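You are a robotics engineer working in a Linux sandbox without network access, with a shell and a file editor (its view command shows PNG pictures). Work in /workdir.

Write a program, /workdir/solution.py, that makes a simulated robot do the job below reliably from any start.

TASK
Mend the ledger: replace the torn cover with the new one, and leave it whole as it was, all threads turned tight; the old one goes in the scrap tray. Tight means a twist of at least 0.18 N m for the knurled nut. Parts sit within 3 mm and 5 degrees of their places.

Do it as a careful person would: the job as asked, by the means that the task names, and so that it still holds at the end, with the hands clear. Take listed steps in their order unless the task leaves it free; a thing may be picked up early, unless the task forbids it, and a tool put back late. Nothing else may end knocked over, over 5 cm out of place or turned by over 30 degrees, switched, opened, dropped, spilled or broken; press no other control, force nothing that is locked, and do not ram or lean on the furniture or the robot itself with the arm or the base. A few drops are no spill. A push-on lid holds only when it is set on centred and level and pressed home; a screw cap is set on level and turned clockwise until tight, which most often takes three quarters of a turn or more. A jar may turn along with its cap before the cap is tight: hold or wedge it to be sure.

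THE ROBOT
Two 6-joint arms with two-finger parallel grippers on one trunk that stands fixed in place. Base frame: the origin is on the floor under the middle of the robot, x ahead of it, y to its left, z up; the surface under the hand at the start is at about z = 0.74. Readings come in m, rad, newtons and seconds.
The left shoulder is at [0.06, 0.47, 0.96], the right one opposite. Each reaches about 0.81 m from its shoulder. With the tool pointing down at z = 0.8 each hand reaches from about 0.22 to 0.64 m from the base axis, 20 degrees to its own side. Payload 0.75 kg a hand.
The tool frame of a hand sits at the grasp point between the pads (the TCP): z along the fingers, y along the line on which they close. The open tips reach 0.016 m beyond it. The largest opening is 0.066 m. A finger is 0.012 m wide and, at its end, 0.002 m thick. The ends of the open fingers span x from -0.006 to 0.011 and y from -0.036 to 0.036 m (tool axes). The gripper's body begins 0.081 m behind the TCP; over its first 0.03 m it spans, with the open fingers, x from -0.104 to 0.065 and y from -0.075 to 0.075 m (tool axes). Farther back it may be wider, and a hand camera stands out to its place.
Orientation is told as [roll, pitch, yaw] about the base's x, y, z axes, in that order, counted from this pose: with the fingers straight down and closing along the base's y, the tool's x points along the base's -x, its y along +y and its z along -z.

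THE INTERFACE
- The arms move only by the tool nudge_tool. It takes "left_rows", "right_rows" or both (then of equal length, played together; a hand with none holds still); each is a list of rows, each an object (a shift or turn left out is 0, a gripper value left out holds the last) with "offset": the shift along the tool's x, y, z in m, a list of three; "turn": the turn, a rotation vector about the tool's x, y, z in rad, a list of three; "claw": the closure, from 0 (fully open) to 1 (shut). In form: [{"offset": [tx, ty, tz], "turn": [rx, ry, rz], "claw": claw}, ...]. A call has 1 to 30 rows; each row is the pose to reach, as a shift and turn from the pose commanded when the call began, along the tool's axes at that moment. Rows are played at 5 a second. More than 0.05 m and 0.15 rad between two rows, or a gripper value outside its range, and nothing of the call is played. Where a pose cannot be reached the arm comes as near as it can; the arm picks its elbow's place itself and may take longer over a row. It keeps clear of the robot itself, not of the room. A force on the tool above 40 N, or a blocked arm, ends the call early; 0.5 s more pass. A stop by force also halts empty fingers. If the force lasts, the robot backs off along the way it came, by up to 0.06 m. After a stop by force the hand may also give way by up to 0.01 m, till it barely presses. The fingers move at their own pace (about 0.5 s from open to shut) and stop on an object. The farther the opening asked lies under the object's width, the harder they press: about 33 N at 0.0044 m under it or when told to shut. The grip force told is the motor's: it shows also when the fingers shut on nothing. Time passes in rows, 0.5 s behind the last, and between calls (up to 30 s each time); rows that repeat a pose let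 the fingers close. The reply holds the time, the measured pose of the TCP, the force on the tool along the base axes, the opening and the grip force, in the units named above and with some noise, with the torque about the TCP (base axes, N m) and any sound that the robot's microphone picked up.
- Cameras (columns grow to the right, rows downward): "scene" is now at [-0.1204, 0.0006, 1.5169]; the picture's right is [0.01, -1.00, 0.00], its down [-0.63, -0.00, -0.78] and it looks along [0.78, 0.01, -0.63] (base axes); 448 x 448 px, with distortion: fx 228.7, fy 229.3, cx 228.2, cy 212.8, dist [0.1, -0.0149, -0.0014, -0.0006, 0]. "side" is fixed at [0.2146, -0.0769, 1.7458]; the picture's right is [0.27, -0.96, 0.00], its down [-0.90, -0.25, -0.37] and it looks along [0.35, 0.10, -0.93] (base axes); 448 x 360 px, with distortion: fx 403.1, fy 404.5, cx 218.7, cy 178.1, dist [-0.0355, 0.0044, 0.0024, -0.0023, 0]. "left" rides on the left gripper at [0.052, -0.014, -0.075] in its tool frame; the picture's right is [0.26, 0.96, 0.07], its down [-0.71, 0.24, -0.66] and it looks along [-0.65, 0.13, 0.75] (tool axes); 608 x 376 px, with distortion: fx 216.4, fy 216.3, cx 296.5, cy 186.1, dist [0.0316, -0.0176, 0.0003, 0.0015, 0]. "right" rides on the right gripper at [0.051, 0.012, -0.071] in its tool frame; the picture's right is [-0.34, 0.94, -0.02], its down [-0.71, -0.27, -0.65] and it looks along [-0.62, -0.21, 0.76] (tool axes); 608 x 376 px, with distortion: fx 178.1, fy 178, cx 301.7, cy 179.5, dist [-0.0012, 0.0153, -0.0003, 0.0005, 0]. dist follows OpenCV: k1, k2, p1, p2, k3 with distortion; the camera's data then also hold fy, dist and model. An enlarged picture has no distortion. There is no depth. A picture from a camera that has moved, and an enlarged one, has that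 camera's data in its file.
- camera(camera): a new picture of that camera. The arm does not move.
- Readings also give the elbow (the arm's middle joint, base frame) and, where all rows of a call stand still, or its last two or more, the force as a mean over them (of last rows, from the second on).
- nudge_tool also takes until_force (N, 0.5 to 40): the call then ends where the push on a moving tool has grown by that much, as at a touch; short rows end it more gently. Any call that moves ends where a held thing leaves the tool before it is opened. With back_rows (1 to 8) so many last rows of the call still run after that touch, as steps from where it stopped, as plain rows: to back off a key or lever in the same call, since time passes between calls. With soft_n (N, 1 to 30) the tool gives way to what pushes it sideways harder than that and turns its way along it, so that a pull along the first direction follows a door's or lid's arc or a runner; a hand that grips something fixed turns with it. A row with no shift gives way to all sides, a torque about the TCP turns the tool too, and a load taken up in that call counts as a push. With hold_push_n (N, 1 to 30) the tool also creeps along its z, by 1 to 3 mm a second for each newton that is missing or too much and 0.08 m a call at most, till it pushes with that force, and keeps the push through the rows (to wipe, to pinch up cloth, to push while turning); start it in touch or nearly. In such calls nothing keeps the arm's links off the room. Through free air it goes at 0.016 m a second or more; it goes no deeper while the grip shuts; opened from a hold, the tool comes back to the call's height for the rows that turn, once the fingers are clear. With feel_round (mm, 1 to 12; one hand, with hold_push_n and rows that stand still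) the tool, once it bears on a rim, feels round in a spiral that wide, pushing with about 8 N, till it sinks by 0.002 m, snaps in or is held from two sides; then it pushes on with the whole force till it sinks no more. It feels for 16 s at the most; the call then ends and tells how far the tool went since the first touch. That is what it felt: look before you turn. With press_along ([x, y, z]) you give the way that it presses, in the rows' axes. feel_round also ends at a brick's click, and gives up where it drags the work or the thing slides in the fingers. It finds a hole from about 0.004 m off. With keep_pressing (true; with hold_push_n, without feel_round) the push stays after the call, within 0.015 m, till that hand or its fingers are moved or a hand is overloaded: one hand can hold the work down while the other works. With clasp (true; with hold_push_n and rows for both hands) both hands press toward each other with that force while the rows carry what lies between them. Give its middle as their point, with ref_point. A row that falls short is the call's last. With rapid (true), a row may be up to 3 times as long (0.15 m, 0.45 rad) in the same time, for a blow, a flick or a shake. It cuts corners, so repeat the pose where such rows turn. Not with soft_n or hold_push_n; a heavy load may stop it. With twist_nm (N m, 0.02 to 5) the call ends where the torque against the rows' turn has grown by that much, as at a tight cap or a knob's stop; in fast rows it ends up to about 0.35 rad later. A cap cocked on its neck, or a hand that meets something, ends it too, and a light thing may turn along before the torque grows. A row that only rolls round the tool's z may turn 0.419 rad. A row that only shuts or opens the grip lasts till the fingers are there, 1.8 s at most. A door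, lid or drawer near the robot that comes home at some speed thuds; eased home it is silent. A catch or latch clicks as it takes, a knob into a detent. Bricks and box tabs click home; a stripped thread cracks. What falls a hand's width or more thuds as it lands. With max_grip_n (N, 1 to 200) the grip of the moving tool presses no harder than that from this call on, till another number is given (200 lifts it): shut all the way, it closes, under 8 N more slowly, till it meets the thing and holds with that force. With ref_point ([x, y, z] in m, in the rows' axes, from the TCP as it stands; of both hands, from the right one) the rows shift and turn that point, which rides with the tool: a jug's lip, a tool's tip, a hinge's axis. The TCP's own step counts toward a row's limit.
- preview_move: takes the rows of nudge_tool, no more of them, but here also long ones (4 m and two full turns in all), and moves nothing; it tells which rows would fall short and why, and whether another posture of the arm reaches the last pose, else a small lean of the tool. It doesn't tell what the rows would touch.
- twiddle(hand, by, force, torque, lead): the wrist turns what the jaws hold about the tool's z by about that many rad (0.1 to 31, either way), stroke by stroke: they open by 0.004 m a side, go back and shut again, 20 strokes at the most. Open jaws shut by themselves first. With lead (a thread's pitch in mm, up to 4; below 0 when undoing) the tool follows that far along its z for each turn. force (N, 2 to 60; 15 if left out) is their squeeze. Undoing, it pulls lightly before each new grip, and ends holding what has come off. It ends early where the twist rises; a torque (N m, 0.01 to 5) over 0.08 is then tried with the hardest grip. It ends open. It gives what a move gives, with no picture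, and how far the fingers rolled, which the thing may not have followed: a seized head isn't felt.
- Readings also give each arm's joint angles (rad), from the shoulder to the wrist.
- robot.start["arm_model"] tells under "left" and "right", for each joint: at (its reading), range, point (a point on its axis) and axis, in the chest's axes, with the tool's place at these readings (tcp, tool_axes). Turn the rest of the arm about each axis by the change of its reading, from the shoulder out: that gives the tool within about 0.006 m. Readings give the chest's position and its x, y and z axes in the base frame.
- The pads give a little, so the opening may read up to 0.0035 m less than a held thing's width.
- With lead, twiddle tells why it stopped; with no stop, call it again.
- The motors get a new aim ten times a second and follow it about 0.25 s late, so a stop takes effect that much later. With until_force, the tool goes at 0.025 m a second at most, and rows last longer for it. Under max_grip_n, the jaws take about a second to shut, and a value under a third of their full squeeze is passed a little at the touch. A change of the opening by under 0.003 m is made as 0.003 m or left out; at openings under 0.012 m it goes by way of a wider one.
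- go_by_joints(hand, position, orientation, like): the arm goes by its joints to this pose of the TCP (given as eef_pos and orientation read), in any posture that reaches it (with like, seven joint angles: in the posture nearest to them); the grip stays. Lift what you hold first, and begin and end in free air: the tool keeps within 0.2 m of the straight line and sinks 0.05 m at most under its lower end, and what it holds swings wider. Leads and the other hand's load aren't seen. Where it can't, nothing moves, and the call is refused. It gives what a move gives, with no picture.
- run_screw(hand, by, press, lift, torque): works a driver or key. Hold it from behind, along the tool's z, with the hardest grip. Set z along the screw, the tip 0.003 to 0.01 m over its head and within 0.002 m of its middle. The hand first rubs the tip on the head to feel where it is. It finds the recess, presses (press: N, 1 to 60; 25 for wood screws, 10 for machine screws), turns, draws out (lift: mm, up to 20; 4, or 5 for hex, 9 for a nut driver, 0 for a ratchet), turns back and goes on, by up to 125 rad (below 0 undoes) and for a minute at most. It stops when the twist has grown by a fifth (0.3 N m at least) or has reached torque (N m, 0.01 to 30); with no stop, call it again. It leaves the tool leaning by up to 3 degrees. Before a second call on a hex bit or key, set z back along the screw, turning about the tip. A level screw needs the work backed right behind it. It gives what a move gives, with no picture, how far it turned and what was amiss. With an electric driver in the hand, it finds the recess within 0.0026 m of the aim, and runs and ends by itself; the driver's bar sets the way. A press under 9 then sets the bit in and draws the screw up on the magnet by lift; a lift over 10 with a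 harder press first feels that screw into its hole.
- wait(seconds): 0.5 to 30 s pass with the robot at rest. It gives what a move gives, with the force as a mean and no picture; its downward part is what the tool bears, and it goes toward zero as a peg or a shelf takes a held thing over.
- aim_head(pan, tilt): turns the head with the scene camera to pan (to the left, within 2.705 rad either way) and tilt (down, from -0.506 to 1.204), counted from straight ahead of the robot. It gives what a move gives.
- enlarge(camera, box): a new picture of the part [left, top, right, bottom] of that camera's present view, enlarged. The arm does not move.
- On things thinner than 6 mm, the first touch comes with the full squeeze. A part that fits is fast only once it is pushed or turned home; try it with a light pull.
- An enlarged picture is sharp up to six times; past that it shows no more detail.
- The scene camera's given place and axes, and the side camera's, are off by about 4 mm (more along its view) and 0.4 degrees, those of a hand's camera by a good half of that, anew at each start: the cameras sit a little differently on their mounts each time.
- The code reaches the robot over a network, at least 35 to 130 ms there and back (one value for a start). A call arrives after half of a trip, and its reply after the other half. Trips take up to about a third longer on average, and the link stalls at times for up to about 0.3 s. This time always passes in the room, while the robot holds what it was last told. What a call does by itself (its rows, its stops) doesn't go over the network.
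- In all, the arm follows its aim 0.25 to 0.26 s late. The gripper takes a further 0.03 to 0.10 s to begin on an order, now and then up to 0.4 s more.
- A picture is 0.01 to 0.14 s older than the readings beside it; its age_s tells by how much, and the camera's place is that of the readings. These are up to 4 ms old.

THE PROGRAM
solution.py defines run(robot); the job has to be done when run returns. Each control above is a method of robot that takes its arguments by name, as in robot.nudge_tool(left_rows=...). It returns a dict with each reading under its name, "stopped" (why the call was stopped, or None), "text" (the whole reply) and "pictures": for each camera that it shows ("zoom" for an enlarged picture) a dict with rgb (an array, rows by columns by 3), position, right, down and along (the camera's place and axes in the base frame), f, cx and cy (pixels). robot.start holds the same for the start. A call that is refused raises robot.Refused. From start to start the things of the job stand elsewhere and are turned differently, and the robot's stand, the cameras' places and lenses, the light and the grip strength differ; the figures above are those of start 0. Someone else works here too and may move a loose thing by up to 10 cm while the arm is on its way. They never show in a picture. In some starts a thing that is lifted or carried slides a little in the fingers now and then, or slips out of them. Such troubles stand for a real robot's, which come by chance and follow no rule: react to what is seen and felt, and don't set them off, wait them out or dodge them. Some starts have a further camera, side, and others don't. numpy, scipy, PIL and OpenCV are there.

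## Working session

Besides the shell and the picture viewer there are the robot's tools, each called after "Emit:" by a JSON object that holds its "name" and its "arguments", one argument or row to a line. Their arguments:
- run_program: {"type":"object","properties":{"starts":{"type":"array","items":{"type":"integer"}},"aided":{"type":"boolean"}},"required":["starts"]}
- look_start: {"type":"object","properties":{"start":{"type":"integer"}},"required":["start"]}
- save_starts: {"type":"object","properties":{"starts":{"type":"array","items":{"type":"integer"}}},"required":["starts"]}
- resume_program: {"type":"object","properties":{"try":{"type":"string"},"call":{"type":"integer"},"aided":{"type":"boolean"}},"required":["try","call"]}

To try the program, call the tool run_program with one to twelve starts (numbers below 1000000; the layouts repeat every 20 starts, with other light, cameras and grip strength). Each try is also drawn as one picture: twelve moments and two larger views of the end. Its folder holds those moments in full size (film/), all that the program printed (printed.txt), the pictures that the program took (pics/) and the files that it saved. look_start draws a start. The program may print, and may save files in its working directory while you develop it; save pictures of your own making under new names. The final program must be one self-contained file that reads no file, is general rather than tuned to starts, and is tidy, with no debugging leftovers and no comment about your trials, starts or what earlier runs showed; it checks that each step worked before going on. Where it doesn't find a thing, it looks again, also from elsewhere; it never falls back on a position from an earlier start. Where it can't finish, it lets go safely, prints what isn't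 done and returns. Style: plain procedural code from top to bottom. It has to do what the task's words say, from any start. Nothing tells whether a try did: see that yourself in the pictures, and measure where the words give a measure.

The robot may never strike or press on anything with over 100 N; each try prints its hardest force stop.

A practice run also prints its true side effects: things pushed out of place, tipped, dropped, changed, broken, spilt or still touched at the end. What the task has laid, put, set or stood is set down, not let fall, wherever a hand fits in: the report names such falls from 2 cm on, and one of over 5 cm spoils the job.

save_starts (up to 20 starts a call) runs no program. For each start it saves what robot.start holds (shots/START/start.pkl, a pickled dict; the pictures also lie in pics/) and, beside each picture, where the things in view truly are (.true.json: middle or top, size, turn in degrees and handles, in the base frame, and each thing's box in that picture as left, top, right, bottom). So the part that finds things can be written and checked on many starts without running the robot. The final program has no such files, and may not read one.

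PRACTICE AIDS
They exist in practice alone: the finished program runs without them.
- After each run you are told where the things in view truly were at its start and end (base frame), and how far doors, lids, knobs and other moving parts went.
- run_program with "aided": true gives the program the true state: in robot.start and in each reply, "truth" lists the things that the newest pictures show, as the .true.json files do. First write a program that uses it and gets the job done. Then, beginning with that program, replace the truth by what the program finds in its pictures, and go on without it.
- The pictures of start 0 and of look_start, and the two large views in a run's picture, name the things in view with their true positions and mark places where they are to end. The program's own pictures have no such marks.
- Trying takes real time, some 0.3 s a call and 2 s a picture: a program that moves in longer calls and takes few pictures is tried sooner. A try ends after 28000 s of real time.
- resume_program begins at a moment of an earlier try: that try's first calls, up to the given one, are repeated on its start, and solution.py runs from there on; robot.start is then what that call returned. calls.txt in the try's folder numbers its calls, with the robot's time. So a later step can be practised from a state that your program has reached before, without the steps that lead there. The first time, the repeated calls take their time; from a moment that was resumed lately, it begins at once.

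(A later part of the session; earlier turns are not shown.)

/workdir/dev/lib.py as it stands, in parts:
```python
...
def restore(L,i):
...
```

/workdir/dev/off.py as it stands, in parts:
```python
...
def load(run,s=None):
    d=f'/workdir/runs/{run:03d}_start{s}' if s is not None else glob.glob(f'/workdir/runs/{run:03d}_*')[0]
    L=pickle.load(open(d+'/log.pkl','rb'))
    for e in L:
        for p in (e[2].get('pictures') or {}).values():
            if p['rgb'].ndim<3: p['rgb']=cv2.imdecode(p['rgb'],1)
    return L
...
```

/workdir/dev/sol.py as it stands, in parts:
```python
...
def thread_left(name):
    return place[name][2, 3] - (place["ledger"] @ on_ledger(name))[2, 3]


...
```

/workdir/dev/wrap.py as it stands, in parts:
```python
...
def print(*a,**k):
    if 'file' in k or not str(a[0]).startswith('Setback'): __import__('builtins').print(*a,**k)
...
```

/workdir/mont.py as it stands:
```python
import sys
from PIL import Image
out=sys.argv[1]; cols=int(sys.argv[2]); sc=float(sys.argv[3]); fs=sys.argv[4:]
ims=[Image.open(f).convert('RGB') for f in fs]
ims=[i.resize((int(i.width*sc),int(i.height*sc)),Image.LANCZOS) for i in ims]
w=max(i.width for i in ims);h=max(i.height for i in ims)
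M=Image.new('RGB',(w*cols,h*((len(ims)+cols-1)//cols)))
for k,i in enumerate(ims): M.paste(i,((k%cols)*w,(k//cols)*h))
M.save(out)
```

```bash
cd /workdir/dev; python - <<'E'
from lib import *
for s in (12,5,4,18):
    L=load(28,s); o=''
    for i,e in enumerate(L):
        w=e[2].get('who','')
        if 'twist_nm' in e[1] or w.endswith('tighten>roll'):
            st=e[2]['stopped'] or ''; restore(L,i); n='nut1' if 'nut1' in book else 'nut0'
            o+=f"{i}:{e[1].get('twist_nm','+')} h{thread_left(n)*1e3:.1f} {e[2]['right_moment'][2]}"+(' LOST' if 'left the' in st else ' TW' if st else '')+(st.split()[3] if st else '')+'|'
    print(s,o)
E
python v.py 28 12 832 838 | cut -c1-130 | grep -v TRUE;  awk '($1>=828 && $1<=837)' ../runs/028_start12/dbg.txt | grep fit | tail -2| cut -c1-110;  for a in "4 433" "4 464" "18 501"; do set -- $a; awk -v n=$2 '($1>=n-2 && $1<=n)' ../runs/028_start$1/dbg.txt | grep fit | cut -c1-100; done; python v.py 28 18 268 277 | cut -c1-130|tail -7; cd ..; python mont.py pics/a.png 4 2 runs/028_start4/fits/0433* runs/028_start4/fits/0464* runs/028_start18/fits/0501* $(ls runs/028_start18/fits/027[4-6]* | tail -1)
```

```text
12 441:0.14 h5.2 0.15|447:0.14 h4.3 0.14|455:0.14 h3.4 0.1|460:0.14 h2.5 0.17|465:0.14 h1.6 0.11|470:0.14 h0.7 0.15|474:0.08 h0.0 0.2|475:0.08 h0.0 0.16|480:0.08 h0.0 0.19|481:0.08 h0.0 0.29|486:0.08 h0.0 0.06 LOST13|514:0.08 h0.0 -0.15 TW7|531:0.22 h0.0 -0.19 TW18|532:+ h0.0 0.51|584:0.14 h5.5 0.15|589:0.14 h4.6 0.14|594:0.14 h3.7 0.16|599:0.14 h2.8 0.17|604:0.14 h1.9 0.18|610:0.14 h1.0 0.14|615:0.08 h0.1 0.13|616:0.08 h0.1 0.12|620:0.08 h0.0 0.14|621:0.08 h0.0 0.17|625:0.08 h0.0 -0.18 TW15|643:0.22 h0.0 0.46|644:+ h0.0 0.58|649:0.08 h0.0 0.12 LOST16|677:0.08 h0.0 0.16|678:0.08 h0.0 0.23|683:0.08 h0.0 -0.24 TW13|699:0.22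 h0.0 0.47|700:+ h0.0 0.55|706:0.08 h0.0 -0.04 LOST16|734:0.08 h0.0 -0.19 TW6|752:0.22 h0.0 0.53|753:+ h0.0 0.52|759:0.08 h0.0 -0.07 LOST13|787:0.08 h0.0 0.0 LOST16|816:0.08 h0.0 -0.1 LOST18|
5 602:0.14 h5.1 0.16|607:0.14 h4.2 0.22|613:0.14 h3.3 0.16|618:0.14 h2.4 0.18|623:0.14 h1.5 0.17|627:0.14 h0.6 0.19|631:0.08 h0.0 0.31|632:0.08 h0.0 0.31|637:0.08 h0.0 0.0 LOST16|662:0.08 h0.0 -0.18 TW7|676:0.22 h0.0 -0.23 TW7|677:+ h0.0 0.48|730:0.14 h5.4 0.17|734:0.14 h4.5 0.21|740:0.14 h3.6 0.16|745:0.14 h2.7 0.17|750:0.14 h1.8 0.17|754:0.14 h0.9 0.16|758:0.08 h0.0 -0.11 TW30|775:0.22 h0.0 -0.28 TW7|776:+ h0.0 0.45|
4 522:0.14 h5.0 0.11|527:0.14 h4.1 0.12|532:0.14 h3.2 0.12|537:0.14 h2.3 0.06|542:0.14 h1.4 0.14|548:0.14 h0.5 0.16|553:0.08 h0.0 0.3|554:0.08 h0.0 0.22|559:0.08 h0.0 -0.2 TW7|575:0.22 h0.0 0.0 TW20|576:+ h0.0 0.42|630:0.14 h5.2 0.16|635:0.14 h4.3 0.11|639:0.14 h3.4 0.14|643:0.14 h2.5 0.16|648:0.14 h1.6 0.13|653:0.14 h0.7 0.19|659:0.08 h0.0 0.2|660:0.08 h0.0 0.21|665:0.08 h0.0 -0.03 LOST13|692:0.08 h0.0 -0.12 TW5|709:0.22 h0.0 0.22|710:+ h0.0 0.36|716:0.08 h0.0 -0.18 TW24|733:0.22 h0.0 -0.25 TW13|734:+ h0.0 0.54|
18 568:0.14 h5.5 0.21|573:0.14 h4.6 0.15|577:0.14 h3.7 0.2|582:0.14 h2.8 0.18|587:0.14 h1.9 0.18|591:0.14 h1.0 0.22|595:0.08 h0.1 0.22|596:0.08 h0.1 0.18|601:0.08 h0.0 0.24|602:0.08 h0.0 0.18|606:0.08 h0.0 -0.18 TW6|620:0.22 h-0.0 -0.1 TW15|621:+ h-0.0 0.45|677:0.14 h5.5 0.16|681:0.14 h4.6 0.21|685:0.14 h3.7 0.2|690:0.14 h2.8 0.12|694:0.14 h1.9 0.18|701:0.14 h1.0 0.15|706:0.08 h0.1 0.2|707:0.08 h0.1 0.2|713:0.08 h0.0 0.33|714:0.08 h0.0 0.29|718:0.08 h0.0 -0.16 TW7|732:0.22 h-0.0 -0.12 TW27|733:+ h-0.0 0.51|
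835 reach_nut>glide r [502.2 -48.5 825.1] F [-12 -11   8] Mz -0.11 w 44.1 
836 settle>creep r [507.1 -46.3 821. ] F [-17 -15   7] Mz -0.08 w 44.1 
837 settle>creep r [506.9 -45.3 827.7] F [-28 -27   9] Mz 0.03 w 44.1 
838 settle>creep r [505.5 -45.4 820.7] F [14 14 -3] Mz -0.04 w 44.1 STOP
832 t1289   fit ledger+ 0.86 125 d [ 5.2  2.5 -1.6] [-0.3  0.   0.1] -> [443.2 -40.3 738.4] -11.1 0.3
834 t1290   fit nut1 0.87 13 d [ 0.   1.  -0.9] [ 0. -0.  0.] -> [502.  -50.5 782.6] -11.1 0.3
433 t587   fit tip0 0.77 3 d [ 0.5 -0.2  0.1] [0. 0. 0.] -> [ 342.8 -149.7  783.2] -4.4 0.0
464 t625   fit tip0 0.87 3 d [ 0.5 -0.3  0.1] [ 0.  0. -0.] -> [ 342.8 -149.6  783.2] -4.4 0.0
501 t712   fit nut0 0.40 8 d [ 0.4 -0.2  0. ] [0. 0. 0.] -> [ 379.6 -235.5  832.5] 3.0 0.6
269 settle>creep r [ 498.6 -285.9  825.1] F [ 8  3 -5] Mz 0.13 w 25.8 
    269 TRUE knur [ 506 -289  809    0    1]
272 settle>creep r [ 499.8 -286.3  809. ] F [-3 -1  4] Mz 0.08 w 25.8 
273 wind_up>roll r [ 498.7 -286.5  808.7] F [ 8  4 -2] Mz 0.16 w 43.7 
276 settle>creep r [ 499.6 -289.1  808.7] F [ 5  2 -3] Mz 0.13 w 43.7 
277 stroke>roll r [ 500.7 -286.7  809.1] F [4 2 0] Mz -0.07 w 17.9 
    277 TRUE back [ 467 -207  760 -118    0] knur [ 492 -292  793    0    0] torn [ 468 -207  771 -118    0]
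```

View /workdir/pics/a.png

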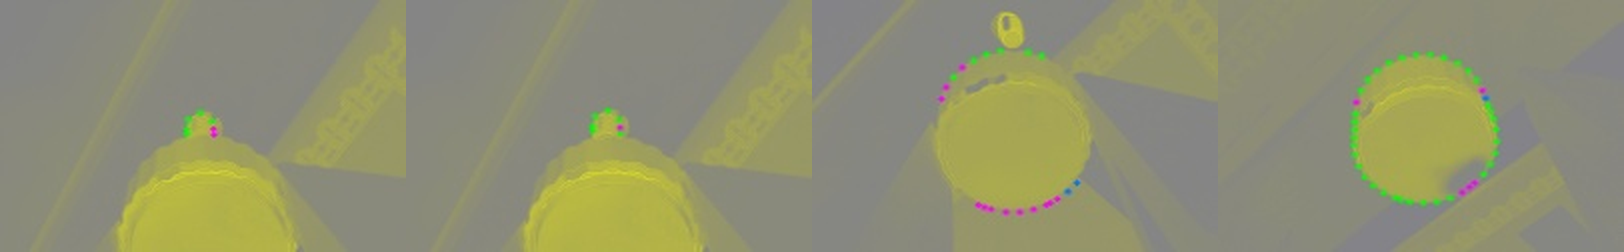

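```bash
cd /workdir/dev; wc -l src/*.py; cat src/a_*.py src/b_*.py src/c_*.py
```

```text
   75 src/a_geometry.py
   65 src/b_shapes.py
  236 src/c_vision.py
  129 src/d_arm.py
  137 src/e_motion.py
  167 src/f_find.py
  164 src/g_calibrate.py
  133 src/h_handling.py
   76 src/i_room.py
  148 src/j_nuts.py
  218 src/k_covers.py
   74 src/l_job.py
 1622 total
"""Mend the ledger: swap its torn cover for the new one and screw it shut again.

Poses are 4 x 4 matrices in the base frame. The frame of a cover and of the
ledger lies under the middle of the spine, with x along the spine, y toward the
free edge of the board and z up.
"""
import cv2
import numpy as np
from scipy.linalg import expm
from scipy.optimize import least_squares
from scipy.spatial.transform import Rotation

UP = np.array([0.0, 0.0, 1.0])


# ---------------------------------------------------------------- geometry

def pose_of(shift=(0, 0, 0), turn=(0, 0, 0)):
    pose = np.eye(4)
    pose[:3, :3] = cv2.Rodrigues(np.array(turn, float))[0]
    pose[:3, 3] = shift
    return pose


def at(x=0.0, y=0.0, z=0.0):
    return pose_of((x, y, z))


def about(x=0.0, y=0.0, z=0.0):
    return pose_of(turn=(x, y, z))


def inv(pose):
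    return np.linalg.inv(pose)


def norm(vectors):
    return np.linalg.norm(vectors, axis=-1)


def unit(vectors):
    return vectors / (norm(vectors)[..., None] + 1e-12)


def carry(pose, points):
    return np.asarray(points) @ pose[:3, :3].T + pose[:3, 3]


def turn_of(pose):
    return Rotation.from_matrix(pose[:3, :3]).as_rotvec()


def yaw_of(pose):
    return np.arctan2(pose[1, 0], pose[0, 0])


def tilt_of(pose):
    return np.arccos(np.clip(pose[2, 2], -1, 1))


def wrap(angle):
    return (angle + np.pi) % (2 * np.pi) - np.pi


def level(pose):
    return at(*pose[:3, 3]) @ about(z=yaw_of(pose))


def between(first, last, share):
    step = inv(first) @ last
    return first @ pose_of(share * step[:3, 3], share * turn_of(step))


DOWN = about(y=np.pi)


# ---------------------------------------------------------------- the things

POST_X = (-0.062, 0.062)
BLOCK_TOP = 0.031
SPINE_TOP = 0.016
NUT_TOP = 0.0145
THREAD_START = 0.0055
POST_TIP = 0.0095
TRAY_RIM = 0.0375
COVER_MIDDLE = (0.0, 0.064, 0.0)

GREY = (140, 140, 140)
BRASS = (205, 160, 45)
RED = (125, 35, 42)
BROWN = (138, 102, 76)
CREAM = (190, 172, 135)


def block(x0, x1, y0, y1, z0, z1):
    return np.array([(x, y, z) for x in (x0, x1) for y in (y0, y1) for z in (z0, z1)])


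def drum(radius, z0, z1):
    angles = np.arange(32) * np.pi / 16
    return np.array([(radius * np.cos(a), radius * np.sin(a), z) for a in angles for z in (z0, z1)])


def cover_shape(board, border, label, spine, patches):
    top = 0.004
    parts = [(block(-0.1125, 0.1125, 0.0, 0.144, 0, top), board, 1),
             (block(-0.102, 0.102, 0.026, 0.134, top, top), border, 0),
             (block(-0.0931, 0.0932, 0.0351, 0.125, top, top), board, 0.5),
             (block(-0.0598, -0.0392, 0.0426, 0.1175, top, top), label, 1)]
    parts += [(np.array([(x, y, top) for x, y in patch]), label, 0) for patch in patches]
    parts += [(block(-0.1121, 0.1121, -0.016, 0.016, 0, SPINE_TOP), spine, 1),
              (block(-0.1121, 0.1121, 0.016, 0.0165, top, SPINE_TOP), spine, 0)]
    parts += [(drum(0.0036, SPINE_TOP, SPINE_TOP) + (x, 0, 0), (22, 18, 18), 1) for x in POST_X]
    return parts


# A shape is a list of convex parts from the bottom up: corners, colour, weight of its outline.
SHAPES = {
    "tray": [(block(-0.14, 0.14, -0.112, 0.112, 0, TRAY_RIM), (108, 108, 109), 0.1),
             (block(-0.14, 0.14, -0.112, 0.112, TRAY_RIM, TRAY_RIM), GREY, 0.5),
             (block(-0.137, 0.137, -0.109, 0.109, TRAY_RIM, TRAY_RIM), (108, 108, 109), 1)],
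    "new": cover_shape(RED, (175, 100, 62), (228, 222, 210), (62, 54, 54), []),
    "torn": cover_shape(BROWN, (148, 120, 80), CREAM, (114, 95, 82),
                        [[(0.1125, 0.144), (0.1125, 0.075), (0.01, 0.144)],
                         [(-0.1125, 0.144), (-0.1125, 0.108), (-0.07, 0.144)]]),
    "ledger": [(block(-0.1125, 0.1125, -0.016, 0.144, 0, 0.004), (95, 35, 45), 0.5),
               (block(-0.109, 0.109, -0.0157, 0.139, 0.004, BLOCK_TOP), (185, 175, 158), 0.5)],
}
for index in (0, 1):
    for kind, foot in (("tip", 0.0), ("post", -SPINE_TOP)):
        SHAPES[f"{kind}{index}"] = [(np.vstack([drum(0.003, foot, 0.0075), drum(0.00185, 0, POST_TIP)]), BRASS, 0.4)]
    SHAPES[f"nut{index}"] = [(np.vstack([drum(0.0133, 0.0005, 0.0118), drum(0.0113, 0, NUT_TOP)]), BRASS, 0.4)]

place = {}
size = {name: np.ones(3) for name in SHAPES}

LABELS = {"tray": "scrap tray", "new": "new cover", "torn": "torn cover", "ledger": "ledger",
          "post0": "first post", "post1": "second post", "tip0": "first post's tip", "tip1": "second post's tip",
          "nut0": "first nut", "nut1": "second nut"}


# ---------------------------------------------------------------- seeing

def tone(colour):
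    return np.log(np.asarray(colour, np.float32) + 15)


def view_of(picture):
    """A picture with its lens and the camera's pose as they are told."""
    pose = np.eye(4)
    pose[:3] = np.transpose([picture[key] for key in ("right", "down", "along", "position")])
    return {"tone": tone(picture["rgb"]), "pose": pose, "dist": picture.get("dist", [0] * 5),
            "focal": np.array([picture["f"], picture.get("fy", picture["f"])]),
            "middle": np.array([picture["cx"], picture["cy"]]),
            "clear": np.pad(np.ones(np.subtract(picture["rgb"].shape[:2], 6), np.float32), 3)}


def pixels(view, points, pose=None):
    local = carry(inv(view["pose"] if pose is None else pose), points)
    depth = np.maximum(local[..., 2], 0.35 * np.hypot(local[..., 0], local[..., 1]))
    x, y = local[..., 0] / depth, local[..., 1] / depth
    k1, k2, p1, p2, k3 = view["dist"]
    r = np.minimum(x * x + y * y, 3.0)
    swell = 1 + r * (k1 + r * (k2 + r * k3))
    bent = np.stack([x * swell + 2 * p1 * x * y + p2 * (r + 2 * x * x),
                     y * swell + 2 * p2 * x * y + p1 * (r + 2 * y * y)], -1)
    return bent * view["focal"] + view["middle"]


def sample(image, spots):
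    spots = spots.astype(np.float32)
    return cv2.remap(image, spots[..., 0], spots[..., 1], cv2.INTER_LINEAR)


def shadow(points, eye, height):
    """Where the sight lines through the points meet a level plane."""
    drop = np.maximum(eye[2] - points[..., 2:], 0.002)
    return eye[:2] + (points[..., :2] - eye[:2]) * (eye[2] - height) / drop


def outlines(places, eye):
    """The outline of each part as the eye sees it, in the order in which they cover each other."""
    found = []
    for name in sorted(places, key=lambda n: places[n][2, 3] + 0.003 * n.startswith("nut")):
        for corners, colour, weight in SHAPES[name]:
            corners = carry(places[name], corners * size[name])
            hull = cv2.convexHull(shadow(corners, eye, eye[2] - 1).astype(np.float32), returnPoints=False)
            found.append((name, corners[hull[:, 0]], tone(colour), weight))
    return found


def expected_edges(view, names, places):
    """Points on the visible outlines of the named things, with the change of colour across each."""
    eye = view["pose"][:3, 3]
    parts = outlines(places, eye)
    rows = []
    for number, (name, ring, _, weight) in enumerate(parts):
        if name in names and weight:
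            steps = np.roll(ring, -1, 0) - ring
            run = np.r_[0, np.cumsum(norm(steps))]
            gap = max(7 * norm(ring.mean(0) - eye) / view["focal"][0], run[-1] / 160)
            marks = np.arange(gap / 2, run[-1], gap)
            side = np.searchsorted(run, marks) - 1
            along = unit(steps)[side]
            rows.append(np.c_[ring[side] + along * (marks - run[side])[:, None], along,
                              np.tile([number, weight], (len(marks), 1))])
    rows = np.vstack(rows)
    points, along, owner = rows[:, :3], rows[:, 3:6], rows[:, 6].astype(int)
    outward = unit(np.cross(points - eye, along))
    pixel = norm(points - eye)[:, None] / view["focal"][0]
    rays = np.array([points - 0.3 * pixel * outward, points + 2 * pixel * outward]) - eye
    seen = np.full(rays.shape[:2], -1)
    for number, (_, ring, _, _) in enumerate(parts):
        walls = np.cross(ring - eye, np.roll(ring, -1, 0) - ring)
        seen[(rays @ walls.T <= 0).all(-1)] = number
    colours = np.array([part[2] for part in parts] + [tone(GREY)])
    change = colours[seen[1]] - colours[owner]
    shiny = (colours[owner] == tone(BRASS)).all(1)
    change[shiny] -= change[shiny].mean(1, keepdims=True)
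    spots = pixels(view, points)
    ahead = unit(pixels(view, points + 1e-4 * along) - spots)
    keep = ((seen[0] == owner) & (seen[1] < owner) & (norm(change) > 0.12)
            & (unit(points - eye) @ view["pose"][:3, 2] > 0.55) & (sample(view["clear"], spots[None])[0] > 0.99))
    edges = {"point": points, "along": along, "change": change, "weight": rows[:, 7],
             "normal": np.c_[-ahead[:, 1], ahead[:, 0]], "pixel": pixel[:, 0],
             "name": np.array([part[0] for part in parts])[owner]}
    return {key: value[keep] for key, value in edges.items()}


def freedom(pose, shifts=(0, 0, 0), turns=(0, 0, 0), stretches=()):
    """The ways in which a thing may be off, along the axes of the pose, each at its likely extent."""
    ways = [np.diag([*stretch, 0.0]) for stretch in stretches]
    for axis, shift, turn in zip(np.eye(3), shifts, turns):
        sliding, turning = np.zeros((2, 4, 4))
        sliding[:3, 3] = shift * axis
        turning[:3, :3] = turn * np.cross(np.eye(3), axis)
        ways += [way for way in (sliding, turning) if way.any()]
    return [pose @ way @ inv(pose) for way in ways]


def moved(places, names, ways, amounts):
    motion = expm(np.tensordot(amounts, ways, 1))
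    return {name: motion @ pose if name in names else pose for name, pose in places.items()}


def narrow_down(score, sway, spread):
    """Search by ever tighter random trials; score is told how many pixels the trials still scatter."""
    chance = np.random.default_rng(0)
    best = np.zeros(len(spread))
    for count in (1500, 800, 600, 400, 400, 300, 300, 300, 300, 300):
        scatter = np.sqrt((sway @ spread * sway).sum(1).mean())
        if scatter < 0.8:
            break
        trials = chance.multivariate_normal(best, spread, count)
        elite = trials[np.argsort(-score(trials, scatter))[:25]]
        best, spread = elite[:6].mean(0), np.cov(elite.T) + 0.12 * spread
    return best


def sway_of(view, edges, ways):
    """How many pixels each way moves each edge point across its edge."""
    points = edges["point"]
    return np.transpose([((pixels(view, points + 0.01 * carry(way, points)) - pixels(view, points))
                          * edges["normal"]).sum(1) / 0.01 for way in ways])


def likeness(change, wanted):
    return 2 * (change * wanted).sum(-1) / (norm(change) ** 2 + norm(wanted) ** 2 + 0.02)


def fit_colours(view, edges, ways):
    """The coarse stage: bring the right colours to the two sides of each edge."""
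    edges = {key: value[::1 + len(value) // 130] for key, value in edges.items()}
    pixel = np.median(edges["pixel"])

    def score(trials, scatter):
        reach = max(min(0.7 * scatter, 0.008 / pixel), 2)
        motions = np.tensordot(trials, ways, 1)
        motions = np.eye(4) + motions + motions @ motions / 2
        spots = pixels(view, edges["point"] @ motions[:, :3, :3].transpose(0, 2, 1) + motions[:, None, :3, 3])
        outside, inside = spots + reach * edges["normal"], spots - reach * edges["normal"]
        image = cv2.GaussianBlur(view["tone"], (0, 0), 0.4 * reach)
        alike = likeness(sample(image, outside) - sample(image, inside), edges["change"])
        clear = sample(view["clear"], outside) * sample(view["clear"], inside)
        return (alike * clear + 0.2 * (1 - clear)).mean(1) - 0.003 * norm(trials) ** 2

    return narrow_down(score, sway_of(view, edges, ways), np.eye(len(ways)))


def edge_strength(view, edges, span):
    """How sharply the colour changes the expected way, by half pixels across each edge."""
    offsets = np.arange(-span - 0.75, span + 0.8, 0.5)
    normal = edges["normal"][:, None]
    lines = pixels(view, edges["point"])[:, None] + normal * offsets[:, None]
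    profile = np.exp([sample(view["tone"], lines + k * normal[..., ::-1] * (1, -1)) for k in range(-2, 3)]).mean(0)
    profile /= cv2.blur(profile, (17, 1))
    slope = ((profile[:, 3:] - profile[:, :-3]) * unit(edges["change"])[:, None]).sum(-1)
    return slope / (0.02 + 0.1 * norm(edges["change"])[:, None])


def fit_lines(view, edges, ways):
    """The middle stage: lay as many edge points as possible on sharp edges nearby."""
    span = 20
    strength = np.maximum(edge_strength(view, edges, span), 0).astype(np.float32)
    strength = strength ** 2 / (strength ** 2 + 4)
    sway = sway_of(view, edges, ways)
    weights = np.sqrt(edges["weight"])

    def score(trials, scatter):
        width = 1 + 2 * int(0.7 * scatter)
        wide = cv2.blur(cv2.dilate(strength, np.ones((1, width))), (width, 1))
        columns = np.clip(np.rint(2 * (trials @ sway.T + span)), 0, 4 * span).astype(int)
        return wide[np.arange(len(sway)), columns] @ weights / weights.sum() - 0.002 * norm(trials) ** 2

    return narrow_down(score, sway, inv(np.eye(len(ways)) + sway.T @ sway / len(sway) / 3 ** 2))


def match_edges(view, edges, span):
    """For each edge point, how many pixels off the picture's edge lies, and whether there is one."""
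    strength = edge_strength(view, edges, span + 0.5)
    offsets = np.arange(-span, span + 0.1, 0.5)
    before, peak, after = strength[:, :-2], strength[:, 1:-1], strength[:, 2:]
    merit = peak * (peak > 1) * (peak >= before) * (peak > after) * np.exp(-(offsets / span) ** 2)
    pick = np.arange(len(peak)), merit.argmax(1)
    bend = np.minimum(before[pick] + after[pick] - 2 * peak[pick], -1e-6)
    found = merit[pick] > 0
    return np.where(found, offsets[pick[1]] + 0.25 * (before[pick] - after[pick]) / bend, span), found


def edge_noise(edges):
    return np.hypot(0.45, 0.00015 / edges["pixel"])


def fit(views, names, ways, places):
    """Move the named things together till their outlines lie on those in the pictures.

    Returns the new places, the share of the expected edge points that were found, and their number.
    Half of the share goes by the direction in which the edges match worst.
    """
    amounts = np.zeros(len(ways))
    for stage in (fit_colours, fit_lines):
        edges = expected_edges(views[0], names, moved(places, names, ways, amounts))
        if len(edges["point"]) < 6:
            return places, 0.0, 0
        amounts += stage(views[0], edges, ways)
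    for span in (4, 3, 3):
        rows = []
        for view in views:
            edges = expected_edges(view, names, moved(places, names, ways, amounts))
            if len(edges["point"]):
                gaps, found = match_edges(view, edges, span)
                rows.append(np.c_[np.c_[sway_of(view, edges, ways), gaps] / edge_noise(edges)[:, None],
                                  found, edges["weight"], edges["along"][:, :2]])
        if not rows:
            return places, 0.0, 0
        rows = np.vstack(rows)
        sway, (gaps, found, weights), along = rows[:, :-5], rows[:, -5:-2].T, rows[:, -2:]
        step = np.zeros(len(ways))
        for width in (span, 0.7 * span, 2, 2):
            trust = sway.T * 0.3 * found * weights / (1 + ((gaps - sway @ step) / width) ** 2) ** 2
            step = np.linalg.solve(trust @ sway + np.eye(len(ways)), trust @ gaps - amounts)
        amounts += step
    matched = found * np.clip(1.5 - abs(gaps - sway @ step) / 3, 0, 1)
    share = np.average(matched, weights=weights)
    extent = np.eye(2) + along.T * weights @ along
    weakest = np.linalg.eigvals(inv(extent) @ (share * np.eye(2) + along.T * weights * matched @ along)).real.min()
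    return moved(places, names, ways, amounts), (share + weakest) / 2, weights.sum()


def accept(places):
    """Take over fitted places; a stretch in them goes into the thing's size."""
    for name, pose in places.items():
        stretch = norm(pose[:3, :3].T)
        size[name] = size[name] * stretch
        place[name] = pose_of(pose[:3, 3], turn_of(pose[:3, :3] / stretch))
```

```bash
cd /workdir/dev; cat src/d_*.py src/e_*.py src/f_*.py
```

```text
# ---------------------------------------------------------------- the arms

SHOULDER = {"left": np.array([0.06, 0.47, 0.96]), "right": np.array([0.06, -0.47, 0.96])}
UPPER_ARM = (0.05955, 0.0, 0.3)
FOREARM = 0.3
WRIST = 0.19974

# What separates a reading from the truth, each at its likely extent: the arm's footing (6),
# the joints' zeros (6), the sag of shoulder and elbow (2) and the camera's mount (6).
FLAW_SPREAD = np.array([0.01] * 3 + [0.006] * 3 + [0.012, 0.02, 0.02, 0.035, 0.035, 0.035]
                       + [0.01] * 2 + [0.002, 0.002, 0.004] + [0.004] * 3)
flaws = {hand: np.zeros(len(FLAW_SPREAD)) for hand in SHOULDER}
readings = {}


def tool_pose(hand, joints):
    return (pose_of(SHOULDER[hand], joints[0] * UP) @ about(y=joints[1])
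            @ pose_of(UPPER_ARM, (0, joints[2], 0)) @ pose_of(FOREARM * UP, joints[3] * UP)
            @ about(y=joints[4]) @ pose_of(WRIST * UP, joints[5] * UP))


def wrist_from_shoulder(hand, pose):
    return pose[..., :3, 3] - WRIST * pose[..., :3, 2] - SHOULDER[hand]


def joints_for(hand, pose):
    x, y, z = wrist_from_shoulder(hand, pose)
    upper, crook = norm(UPPER_ARM), np.arctan2(UPPER_ARM[0], UPPER_ARM[2])
    bend = np.arccos(min((x * x + y * y + z * z - upper ** 2 - FOREARM ** 2) / (2 * upper * FOREARM), 1))
    swing = np.arctan2(y, x)
    lean = np.arctan2(np.hypot(x, y), z) - np.arctan2(FOREARM * np.sin(bend), upper + FOREARM * np.cos(bend))
    rest = about(y=-lean - bend) @ about(z=-swing) @ pose
    return np.array([swing, lean - crook, bend + crook, np.arctan2(rest[1, 2], rest[0, 2]),
                     tilt_of(rest), np.arctan2(rest[2, 1], -rest[2, 0])])


def joint_flaws(flaw, joints):
    forearm = np.sin(joints[1] + joints[2])
    return flaw[6:12] + np.array([0, flaw[12] * (np.sin(joints[1] + 0.2) + 0.5 * forearm), flaw[13] * forearm, 0, 0, 0])


def true_pose(hand, read, flaw):
    joints = joints_for(hand, read)
    return pose_of(flaw[:3], flaw[3:6]) @ tool_pose(hand, joints + joint_flaws(flaw, joints))


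def read_joints(hand, pose):
    """The joint readings at which the hand truly has this pose."""
    flaw = flaws[hand]
    joints = joints_for(hand, inv(pose_of(flaw[:3], flaw[3:6])) @ pose)
    return joints - joint_flaws(flaw, joints - joint_flaws(flaw, joints))


def read_pose(hand):
    roll, pitch, yaw = readings[hand + "_orientation"]
    return at(*readings[hand + "_eef_pos"]) @ about(z=yaw) @ about(y=pitch) @ about(x=roll) @ DOWN


def hand_pose(hand):
    return true_pose(hand, read_pose(hand), flaws[hand])


def opening(hand):
    return readings[hand + "_gripper_width"]


def camera_pose(hand, view, flaw):
    return true_pose(hand, view["read"], flaw) @ view["mount"] @ pose_of(flaw[14:17], flaw[17:])


def hand_view(hand, picture):
    """A hand camera's picture at its true pose, with the fingers masked out."""
    view = view_of(picture)
    view["read"] = read_pose(hand)
    view["mount"] = inv(view["read"]) @ view["pose"]
    view["pose"] = camera_pose(hand, view, flaws[hand])
    finger = np.vstack([block(-0.008, 0.013, -0.002, 0.005, 0.018, 0.018),
                        block(-0.016, 0.021, -0.002, 0.04, -0.03, -0.07)])
    carriage = block(-0.02, 0.021, 0, 0.075, -0.055, -0.075)
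    for corners in (finger, carriage):
        for side in (-1, 1):
            spots = pixels(view, (corners + (0, opening(hand) / 2, 0)) * (1, side, 1), view["mount"])
            cv2.fillConvexPoly(view["clear"], cv2.convexHull(spots.astype(np.int32)), 0)
    return view


def sightings(view, names, shift, turn):
    """The edge points found in a view whose own pose is in doubt: on the things, and in the picture."""
    places, share, count = fit([view], names, freedom(view["pose"], [shift] * 3, [turn] * 3), place)
    if share < 0.42 or count < 20:
        return None
    edges = expected_edges(view, names, places)
    gaps, found = match_edges(view, edges, 3)
    return {"view": view, "share": share, "name": edges["name"], "normal": edges["normal"],
            "point": carry(place[names[0]] @ inv(places[names[0]]), edges["point"]),
            "spot": pixels(view, edges["point"]) + gaps[:, None] * edges["normal"],
            "weight": found * np.sqrt(0.1 * edges["weight"]) / edge_noise(edges)}


def solve_flaws(hand, seen, groups):
    """Find the arm's flaws and the things' places that explain all sightings at once."""
    splits = np.cumsum([len(FLAW_SPREAD)] + [len(ways) for _, ways in groups])

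    def misses(unknowns):
        flaw, *amounts = np.split(unknowns, splits)
        motions = {name: np.eye(4) for name in place}
        for (names, ways), amount in zip(groups, amounts):
            motions = moved(motions, names, ways, amount)
        result = []
        for sight in seen:
            points = sight["point"].copy()
            for name, motion in motions.items():
                points[sight["name"] == name] = carry(motion, points[sight["name"] == name])
            spots = pixels(sight["view"], points, camera_pose(hand, sight["view"], flaw * FLAW_SPREAD))
            result.append(((spots - sight["spot"]) * sight["normal"]).sum(1) * sight["weight"])
        return result

    def softened(unknowns):
        miss = np.concatenate(misses(unknowns))
        return np.r_[miss / (1 + (miss / 0.5) ** 2) ** 0.3, unknowns]

    unknowns = least_squares(softened, np.zeros(splits[-1]), ftol=1e-4, max_nfev=60).x
    flaw, *amounts = np.split(unknowns, splits)
    flaws[hand] = flaw * FLAW_SPREAD
    for (names, ways), amount in zip(groups, amounts):
        accept(moved(place, names, ways, amount))
    return [np.median(abs(miss[miss != 0])) for miss in misses(unknowns)]


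# ---------------------------------------------------------------- moving

FRICTION = np.array([0.0035, 0.012, 0.009, 0.005, 0.003, 0.007])
STIFFNESS = np.array([120.0, 240.0, 200.0, 45.0, 45.0, 18.0])
FULL_OPENING = 0.066
command = {}
held = {}


class Trouble(Exception):
    """A step has not worked."""


def act(control, **arguments):
    reply = control(**arguments)
    readings.update(reply)
    for hand, (name, grip) in held.items():
        place[name] = hand_pose(hand) @ grip
    return reply


def sag(joints):
    """How far its own weight bends the arm's joints past their aim."""
    forearm = np.sin(joints[1] + joints[2])
    return np.array([0, 0.0167 * (np.sin(joints[1] + 0.2) + 0.5 * forearm), 0.01 * forearm, 0, 0, 0])


def resting(hand, joints):
    """The command under which the arm rests at these joint readings."""
    return tool_pose(hand, joints - sag(joints))


def leverage(hand, joints):
    """How the tool shifts and turns with each joint."""
    now = tool_pose(hand, joints)
    nearby = [tool_pose(hand, joints + 0.001 * one) for one in np.eye(6)]
    return np.transpose([np.r_[near[:3, 3] - now[:3, 3], turn_of(near @ inv(now))] for near in nearby]) / 0.001


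def travel(robot, hand, pose):
    """Go through free air to a pose, roughly."""
    goal = resting(hand, read_joints(hand, pose))
    angles = Rotation.from_matrix((goal @ DOWN)[:3, :3]).as_euler("xyz")
    act(robot.go_by_joints, hand=hand, position=goal[:3, 3].tolist(), orientation=angles.tolist())
    command[hand] = goal


def play(robot, hand, goals, claws, **options):
    """Command these poses row by row; tells why the rows were stopped, or None."""
    for first in range(0, len(goals), 30):
        steps = [inv(command[hand]) @ goal for goal in goals[first:first + 30]]
        rows = [{"offset": step[:3, 3].tolist(), "turn": turn_of(step).tolist()} for step in steps]
        for row, claw in zip(rows, claws[first:]):
            if claw is not None:
                row["claw"] = claw
        reply = act(robot.nudge_tool, **{hand + "_rows": rows}, **options)
        command[hand] = command[hand] @ steps[-1]
        if reply["stopped"]:
            command[hand] = resting(hand, joints_for(hand, read_pose(hand)))
            if "torque" not in reply["stopped"]:
                raise Trouble(f"the {hand} hand was stopped: {reply['stopped']}")
            return reply["stopped"]
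    return None


def follow(robot, hand, path, push=(0, 0, 0), width=None, **options):
    """Run the joints along a path, each led by as much as its friction, its weight and the push hold it back.

    Given a width, the hand first stops pushing on whatever it touches and works its fingers.
    """
    path = np.array([joints_for(hand, read_pose(hand)), *path])
    claws = [] if width is None else [None, None, 1 - width / FULL_OPENING]
    goals = [resting(hand, path[0])] * len(claws)
    for k, joints in enumerate(path):
        heading = path[min(k + 2, len(path) - 1)] - path[max(k - 2, 0)]
        lead = FRICTION * np.clip(heading / 0.0015, -1, 1) + push @ leverage(hand, joints)[:3] / STIFFNESS
        goals.append(tool_pose(hand, joints + lead - sag(joints)))
    return play(robot, hand, goals, claws, **options)


def glide(robot, hand, *poses, pace=0.02, **options):
    """Move in straight lines through the poses, by pace metres a row."""
    path, last = [], hand_pose(hand)
    for pose in poses:
        step = inv(last) @ pose
        count = int(max(norm(step[:3, 3]) / pace, norm(turn_of(step)) / min(5 * pace, 0.1))) + 1
        path += [read_joints(hand, between(last, pose, (k + 1) / count)) for k in range(count)]
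        last = pose
    return follow(robot, hand, path, **options)


def miss_of(hand, pose):
    now = hand_pose(hand)
    return np.r_[pose[:3, 3] - now[:3, 3], turn_of(pose @ inv(now))]


def creep(robot, hand, *poses, pace=0.003, **options):
    """Small moves that spare the arm's two stickiest joints, at the price of a slight lean."""
    joints = joints_for(hand, read_pose(hand))
    effect = leverage(hand, joints)[np.ix_([0, 1, 2, 5], [1, 3, 4, 5])]
    path, last = [], np.zeros(4)
    for pose in poses:
        miss = miss_of(hand, pose)[[0, 1, 2, 5]]
        for step in np.linspace(last, miss, int(norm((miss - last)[:3]) / pace) + 2)[1:]:
            path.append(joints + np.insert(np.linalg.solve(effect, step), [0, 1], 0))
        last = miss
    return follow(robot, hand, path, **options)


def settle(robot, hand, pose, within=0.001):
    """Creep up to a pose till the hand is close enough."""
    for _ in range(4):
        if norm(miss_of(hand, pose)[:3] * (1, 1, 0.7)) > within:
            creep(robot, hand, pose)


def set_opening(robot, hand, width):
    follow(robot, hand, [], width=width, max_grip_n=200)


def facing(hand, spot, roll=0.0):
    """The hand straight down at a spot, with its last joint at roll."""
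    x, y, _ = spot - SHOULDER[hand]
    return at(*spot) @ about(z=np.arctan2(y, x) - roll) @ DOWN


def withdraw(robot, hand):
    """Lift a hand clear of everything on the table."""
    low = table["height"] + 0.12 - hand_pose(hand)[2, 3]
    if low > 0.015:
        glide(robot, hand, at(z=low) @ hand_pose(hand), pace=0.012)


def park(robot, hand):
    withdraw(robot, hand)
    travel(robot, hand, facing(hand, SHOULDER[hand] * (1, 1.1, 1) + (0.22, 0, 0.08)))

# ---------------------------------------------------------------- finding things

CELL = 0.004
MAP_CORNER = np.array([0.16, -0.72])
MAP_SHAPE = (180, 360)
table = {"height": 0.74, "scene fix": np.eye(4)}
whole_views = {}


def corners_of(names, places=place):
    return np.vstack([carry(places[name], corners * size[name]) for name in names for corners, _, _ in SHAPES[name]])


def snap(robot, camera, points=None):
    """A new view from a camera; given some points, enlarged around those."""
    if points is None:
        picture = robot.camera(camera=camera)["pictures"][camera]
    else:
        whole = whole_views[camera]
        pose = None if camera == "scene" else camera_pose(camera, {**whole, "read": read_pose(camera)}, flaws[camera])
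        spots, frame = pixels(whole, points, pose), np.array(whole["clear"].shape[::-1])
        half = frame * np.clip((0.58 * np.ptp(spots, axis=0) / frame).max() + 0.01, 1 / 12, 1 / 2)
        middle = np.clip((spots.min(0) + spots.max(0)) / 2, half, frame - half)
        box = [int(edge) for edge in np.r_[middle - half, middle + half]]
        picture = robot.enlarge(camera=camera, box=box)["pictures"]["zoom"]
    if camera == "scene":
        view = view_of(picture)
        view["pose"] = table["scene fix"] @ view["pose"]
    else:
        view = hand_view(camera, picture)
    if points is None:
        whole_views[camera] = view
    return view


def paint(image, ring, value):
    cells = (shadow(ring, table["view"]["pose"][:3, 3], table["height"]) - MAP_CORNER) / CELL
    cv2.fillConvexPoly(image, np.rint(cells[:, ::-1]).astype(np.int32), value)


def survey(robot):
    """Join two scene pictures into a view straight down, and map its colours against the bare table's."""
    whole = snap(robot, "scene")
    eye = whole["pose"][:3, 3]
    cells = (np.stack(np.indices(np.multiply(MAP_SHAPE, 2)), -1) - 0.5) * CELL / 2 + MAP_CORNER
    points = np.dstack([cells, np.full(cells.shape[:2], table["height"])])
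    colours = sample(whole["tone"], pixels(whole, points))
    x, y = cells[..., 0] - 0.5, cells[..., 1]
    middle = (abs(x) < 0.14) & (abs(y) < 0.55)
    for side in (y < 0, y >= 0):
        view = snap(robot, "scene", points[middle & side])
        spots = pixels(view, points)
        sharp, inside = sample(view["tone"], spots), side & (sample(view["clear"], spots) > 0.99)
        colours[inside] = sharp[inside] + np.median((colours - sharp)[inside & middle], 0)
    focal = 2 * (eye[2] - table["height"]) / CELL
    cy, cx = 2 * (eye[:2] - MAP_CORNER) / CELL + 0.5
    view = view_of({"rgb": np.exp(colours) - 15, "position": eye, "right": (0, 1, 0), "down": (1, 0, 0),
                    "along": -UP, "f": focal, "cx": cx, "cy": cy})
    terms = np.dstack([x ** 0, x, y, x * y, y * y])
    shade = np.median(colours[middle], 0)
    for limit in (0.3, 0.2, 0.12):
        bare = middle & (norm(colours - shade) < limit)
        shade = terms @ np.linalg.lstsq(terms[bare], colours[bare], rcond=None)[0]
    colours = cv2.resize(np.float32(colours - shade), MAP_SHAPE[::-1])
    bare = bare_table(colours, middle[::2, ::2])
    top = cv2.fillConvexPoly(np.zeros_like(bare), cv2.convexHull(cv2.findNonZero(bare)), 1)
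    table.update(view=view, map=colours, bare=bare, top=cv2.dilate(top, np.ones((3, 3))))


def bare_table(colours, middle):
    """The wide, smooth patches of the table's own colour."""
    soft = cv2.blur(colours, (3, 3))
    light = soft.mean(-1)
    smooth = norm(cv2.morphologyEx(soft, cv2.MORPH_GRADIENT, np.ones((3, 3)))) < 0.2
    plain = np.uint8(smooth & (norm(soft - light[..., None]) < 0.18) & (abs(light + 0.08) < 0.3))
    _, patches, stats, _ = cv2.connectedComponentsWithStats(cv2.erode(plain, np.ones((3, 3))))
    wide = [k for k in np.unique(patches[middle]) if k and stats[k, cv2.CC_STAT_AREA] > 150
            and norm(np.median(soft[patches == k], 0)) < 0.25]
    return cv2.dilate(np.uint8(np.isin(patches, wide)), np.ones((5, 5)))


def likely_poses(layout, above):
    """Where on the map the edges of a set of things show best, leaving out what the things above hide."""
    view, home = table["view"], np.array([0.5, 0.0])
    shown = np.ones(MAP_SHAPE, np.float32)
    for _, ring, _, _ in outlines({name: place[name] for name in above}, view["pose"][:3, 3]):
        paint(shown, ring, 0)
    shown = cv2.erode(shown, np.ones((3, 3)))
    votes, found = {}, []
    for yaw in np.arange(0, 2 * np.pi, np.pi / 36):
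        places = {name: at(*home, table["height"]) @ about(z=yaw) @ pose for name, pose in layout.items()}
        edges = expected_edges(view, layout, places)
        cells = np.rint((home - shadow(edges["point"], view["pose"][:3, 3], table["height"])) / CELL).astype(int)
        score = np.zeros(MAP_SHAPE, np.float32)
        for cell, normal, wanted, weight in zip(cells, edges["normal"], edges["change"], edges["weight"]):
            across = np.rint(1.3 * normal[::-1]).astype(int)
            key = (*across, *wanted)
            if key not in votes:
                change = np.roll(table["map"], -across, (0, 1)) - np.roll(table["map"], across, (0, 1))
                votes[key] = (cv2.blur(cv2.dilate(likeness(change, wanted), np.ones((3, 3))), (3, 3)) - 0.4) * shown
            score += np.roll(votes[key], cell, (0, 1)) * np.float32(weight ** 0.5)
        middle = corners_of(layout, places)[:8, :2].mean(0)
        score *= np.roll(table["top"], np.rint((home - middle) / CELL).astype(int), (0, 1))
        peaks = np.argwhere((score == cv2.dilate(score, np.ones((11, 11)))) & (score > 0.01 * len(cells)))
        found += [(score[tuple(cell)] / len(cells), *(MAP_CORNER + cell * CELL), yaw) for cell in peaks]
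    poses = []
    for _, x, y, yaw in sorted(found, reverse=True)[:200]:
        if all(norm(pose[:2, 3] - (x, y)) + 0.1 * abs(wrap(yaw - yaw_of(pose))) > 0.035 for pose in poses):
            poses.append(at(x, y, table["height"]) @ about(z=yaw))
    return poses[:20]


def hue_error(names, places):
    """How far the map's hues are from those that these things would show."""
    model = np.zeros(MAP_SHAPE + (4,), np.float32)
    for name, ring, colour, _ in outlines(places, table["view"]["pose"][:3, 3]):
        paint(model, ring, [*(colour - tone(GREY)).tolist(), float(name in names)])
    error = (model[..., :3] - table["map"])[model[..., 3] > 0]
    return norm(error - error.mean(1, keepdims=True)).mean() if len(error) else 1.0


def search(robot, layout, above=(), rise=0.004, lean=0.015, stretches=()):
    """Find a rigid set of things anywhere on the surveyed table, and confirm it close up."""
    names, known = list(layout), place.get(next(iter(layout)))

    def refined(view, pose, doubt, yaw=0.0):
        places = {name: pose @ inv(layout[names[0]]) @ layout[name] for name in names}
        middle = at(*corners_of(names[:1], places)[:8].mean(0)[:2], pose[2, 3]) @ about(z=yaw_of(pose))
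        places = {name: middle @ about(z=yaw) @ inv(middle) @ places[name] for name in names}
        sight = np.eye(4)
        sight[:3, 2] = view["pose"][:3, 3] - middle[:3, 3]
        ways = freedom(middle, (doubt, doubt, 0), (lean, lean, 8 * doubt), stretches) + freedom(sight, (0, 0, rise))
        places, share, count = fit([view], names, ways, {**place, **places})
        hue = hue_error(names, places)
        turned = known is not None and known[:3, 0] @ places[names[0]][:3, 0] < -0.2
        return {"merit": (share - 0.2 - hue) * np.sqrt(count) - 10 * turned, "places": places, "view": view,
                "share": share * (count > 8 and hue < 0.5 and not turned), "pose": places[names[0]]}

    def candidates():
        if known is not None:
            yield at(*known[:2, 3], table["height"]) @ about(z=yaw_of(known)) @ layout[names[0]]
        poses = likely_poses(layout, above)
        tries = [refined(table["view"], pose, doubt) for doubt, most in ((0.008, 20), (0.004, 6)) for pose in poses[:most]]
        yield from (entry["pose"] for entry in sorted(tries, key=lambda entry: -entry["merit"])[:3])

    best = {"merit": -np.inf, "share": 0}
    for pose in candidates():
        view = snap(robot, "scene", carry(pose, block(-0.135, 0.135, -0.11, 0.11, 0, 0.05) + SHAPES[names[0]][0][0].mean(0)))
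        best = max([best] + [refined(view, pose, doubt, yaw) for doubt in (0.002, 0.005) for yaw in (0, np.pi)],
                   key=lambda entry: entry["merit"])
        if best["share"] > 0.72:
            break
    if best["share"] < 0.52:
        return None
    accept(best["places"])
    return best["view"]


def on_ledger(name):
    """The pose of a part of the whole ledger in the ledger's frame."""
    scale = size["ledger"][0]
    if name in ("torn", "new"):
        return at(z=scale * BLOCK_TOP)
    if name == "ledger":
        return at()
    return at(scale * POST_X[int(name[-1])], 0, scale * (BLOCK_TOP + SPINE_TOP))
```

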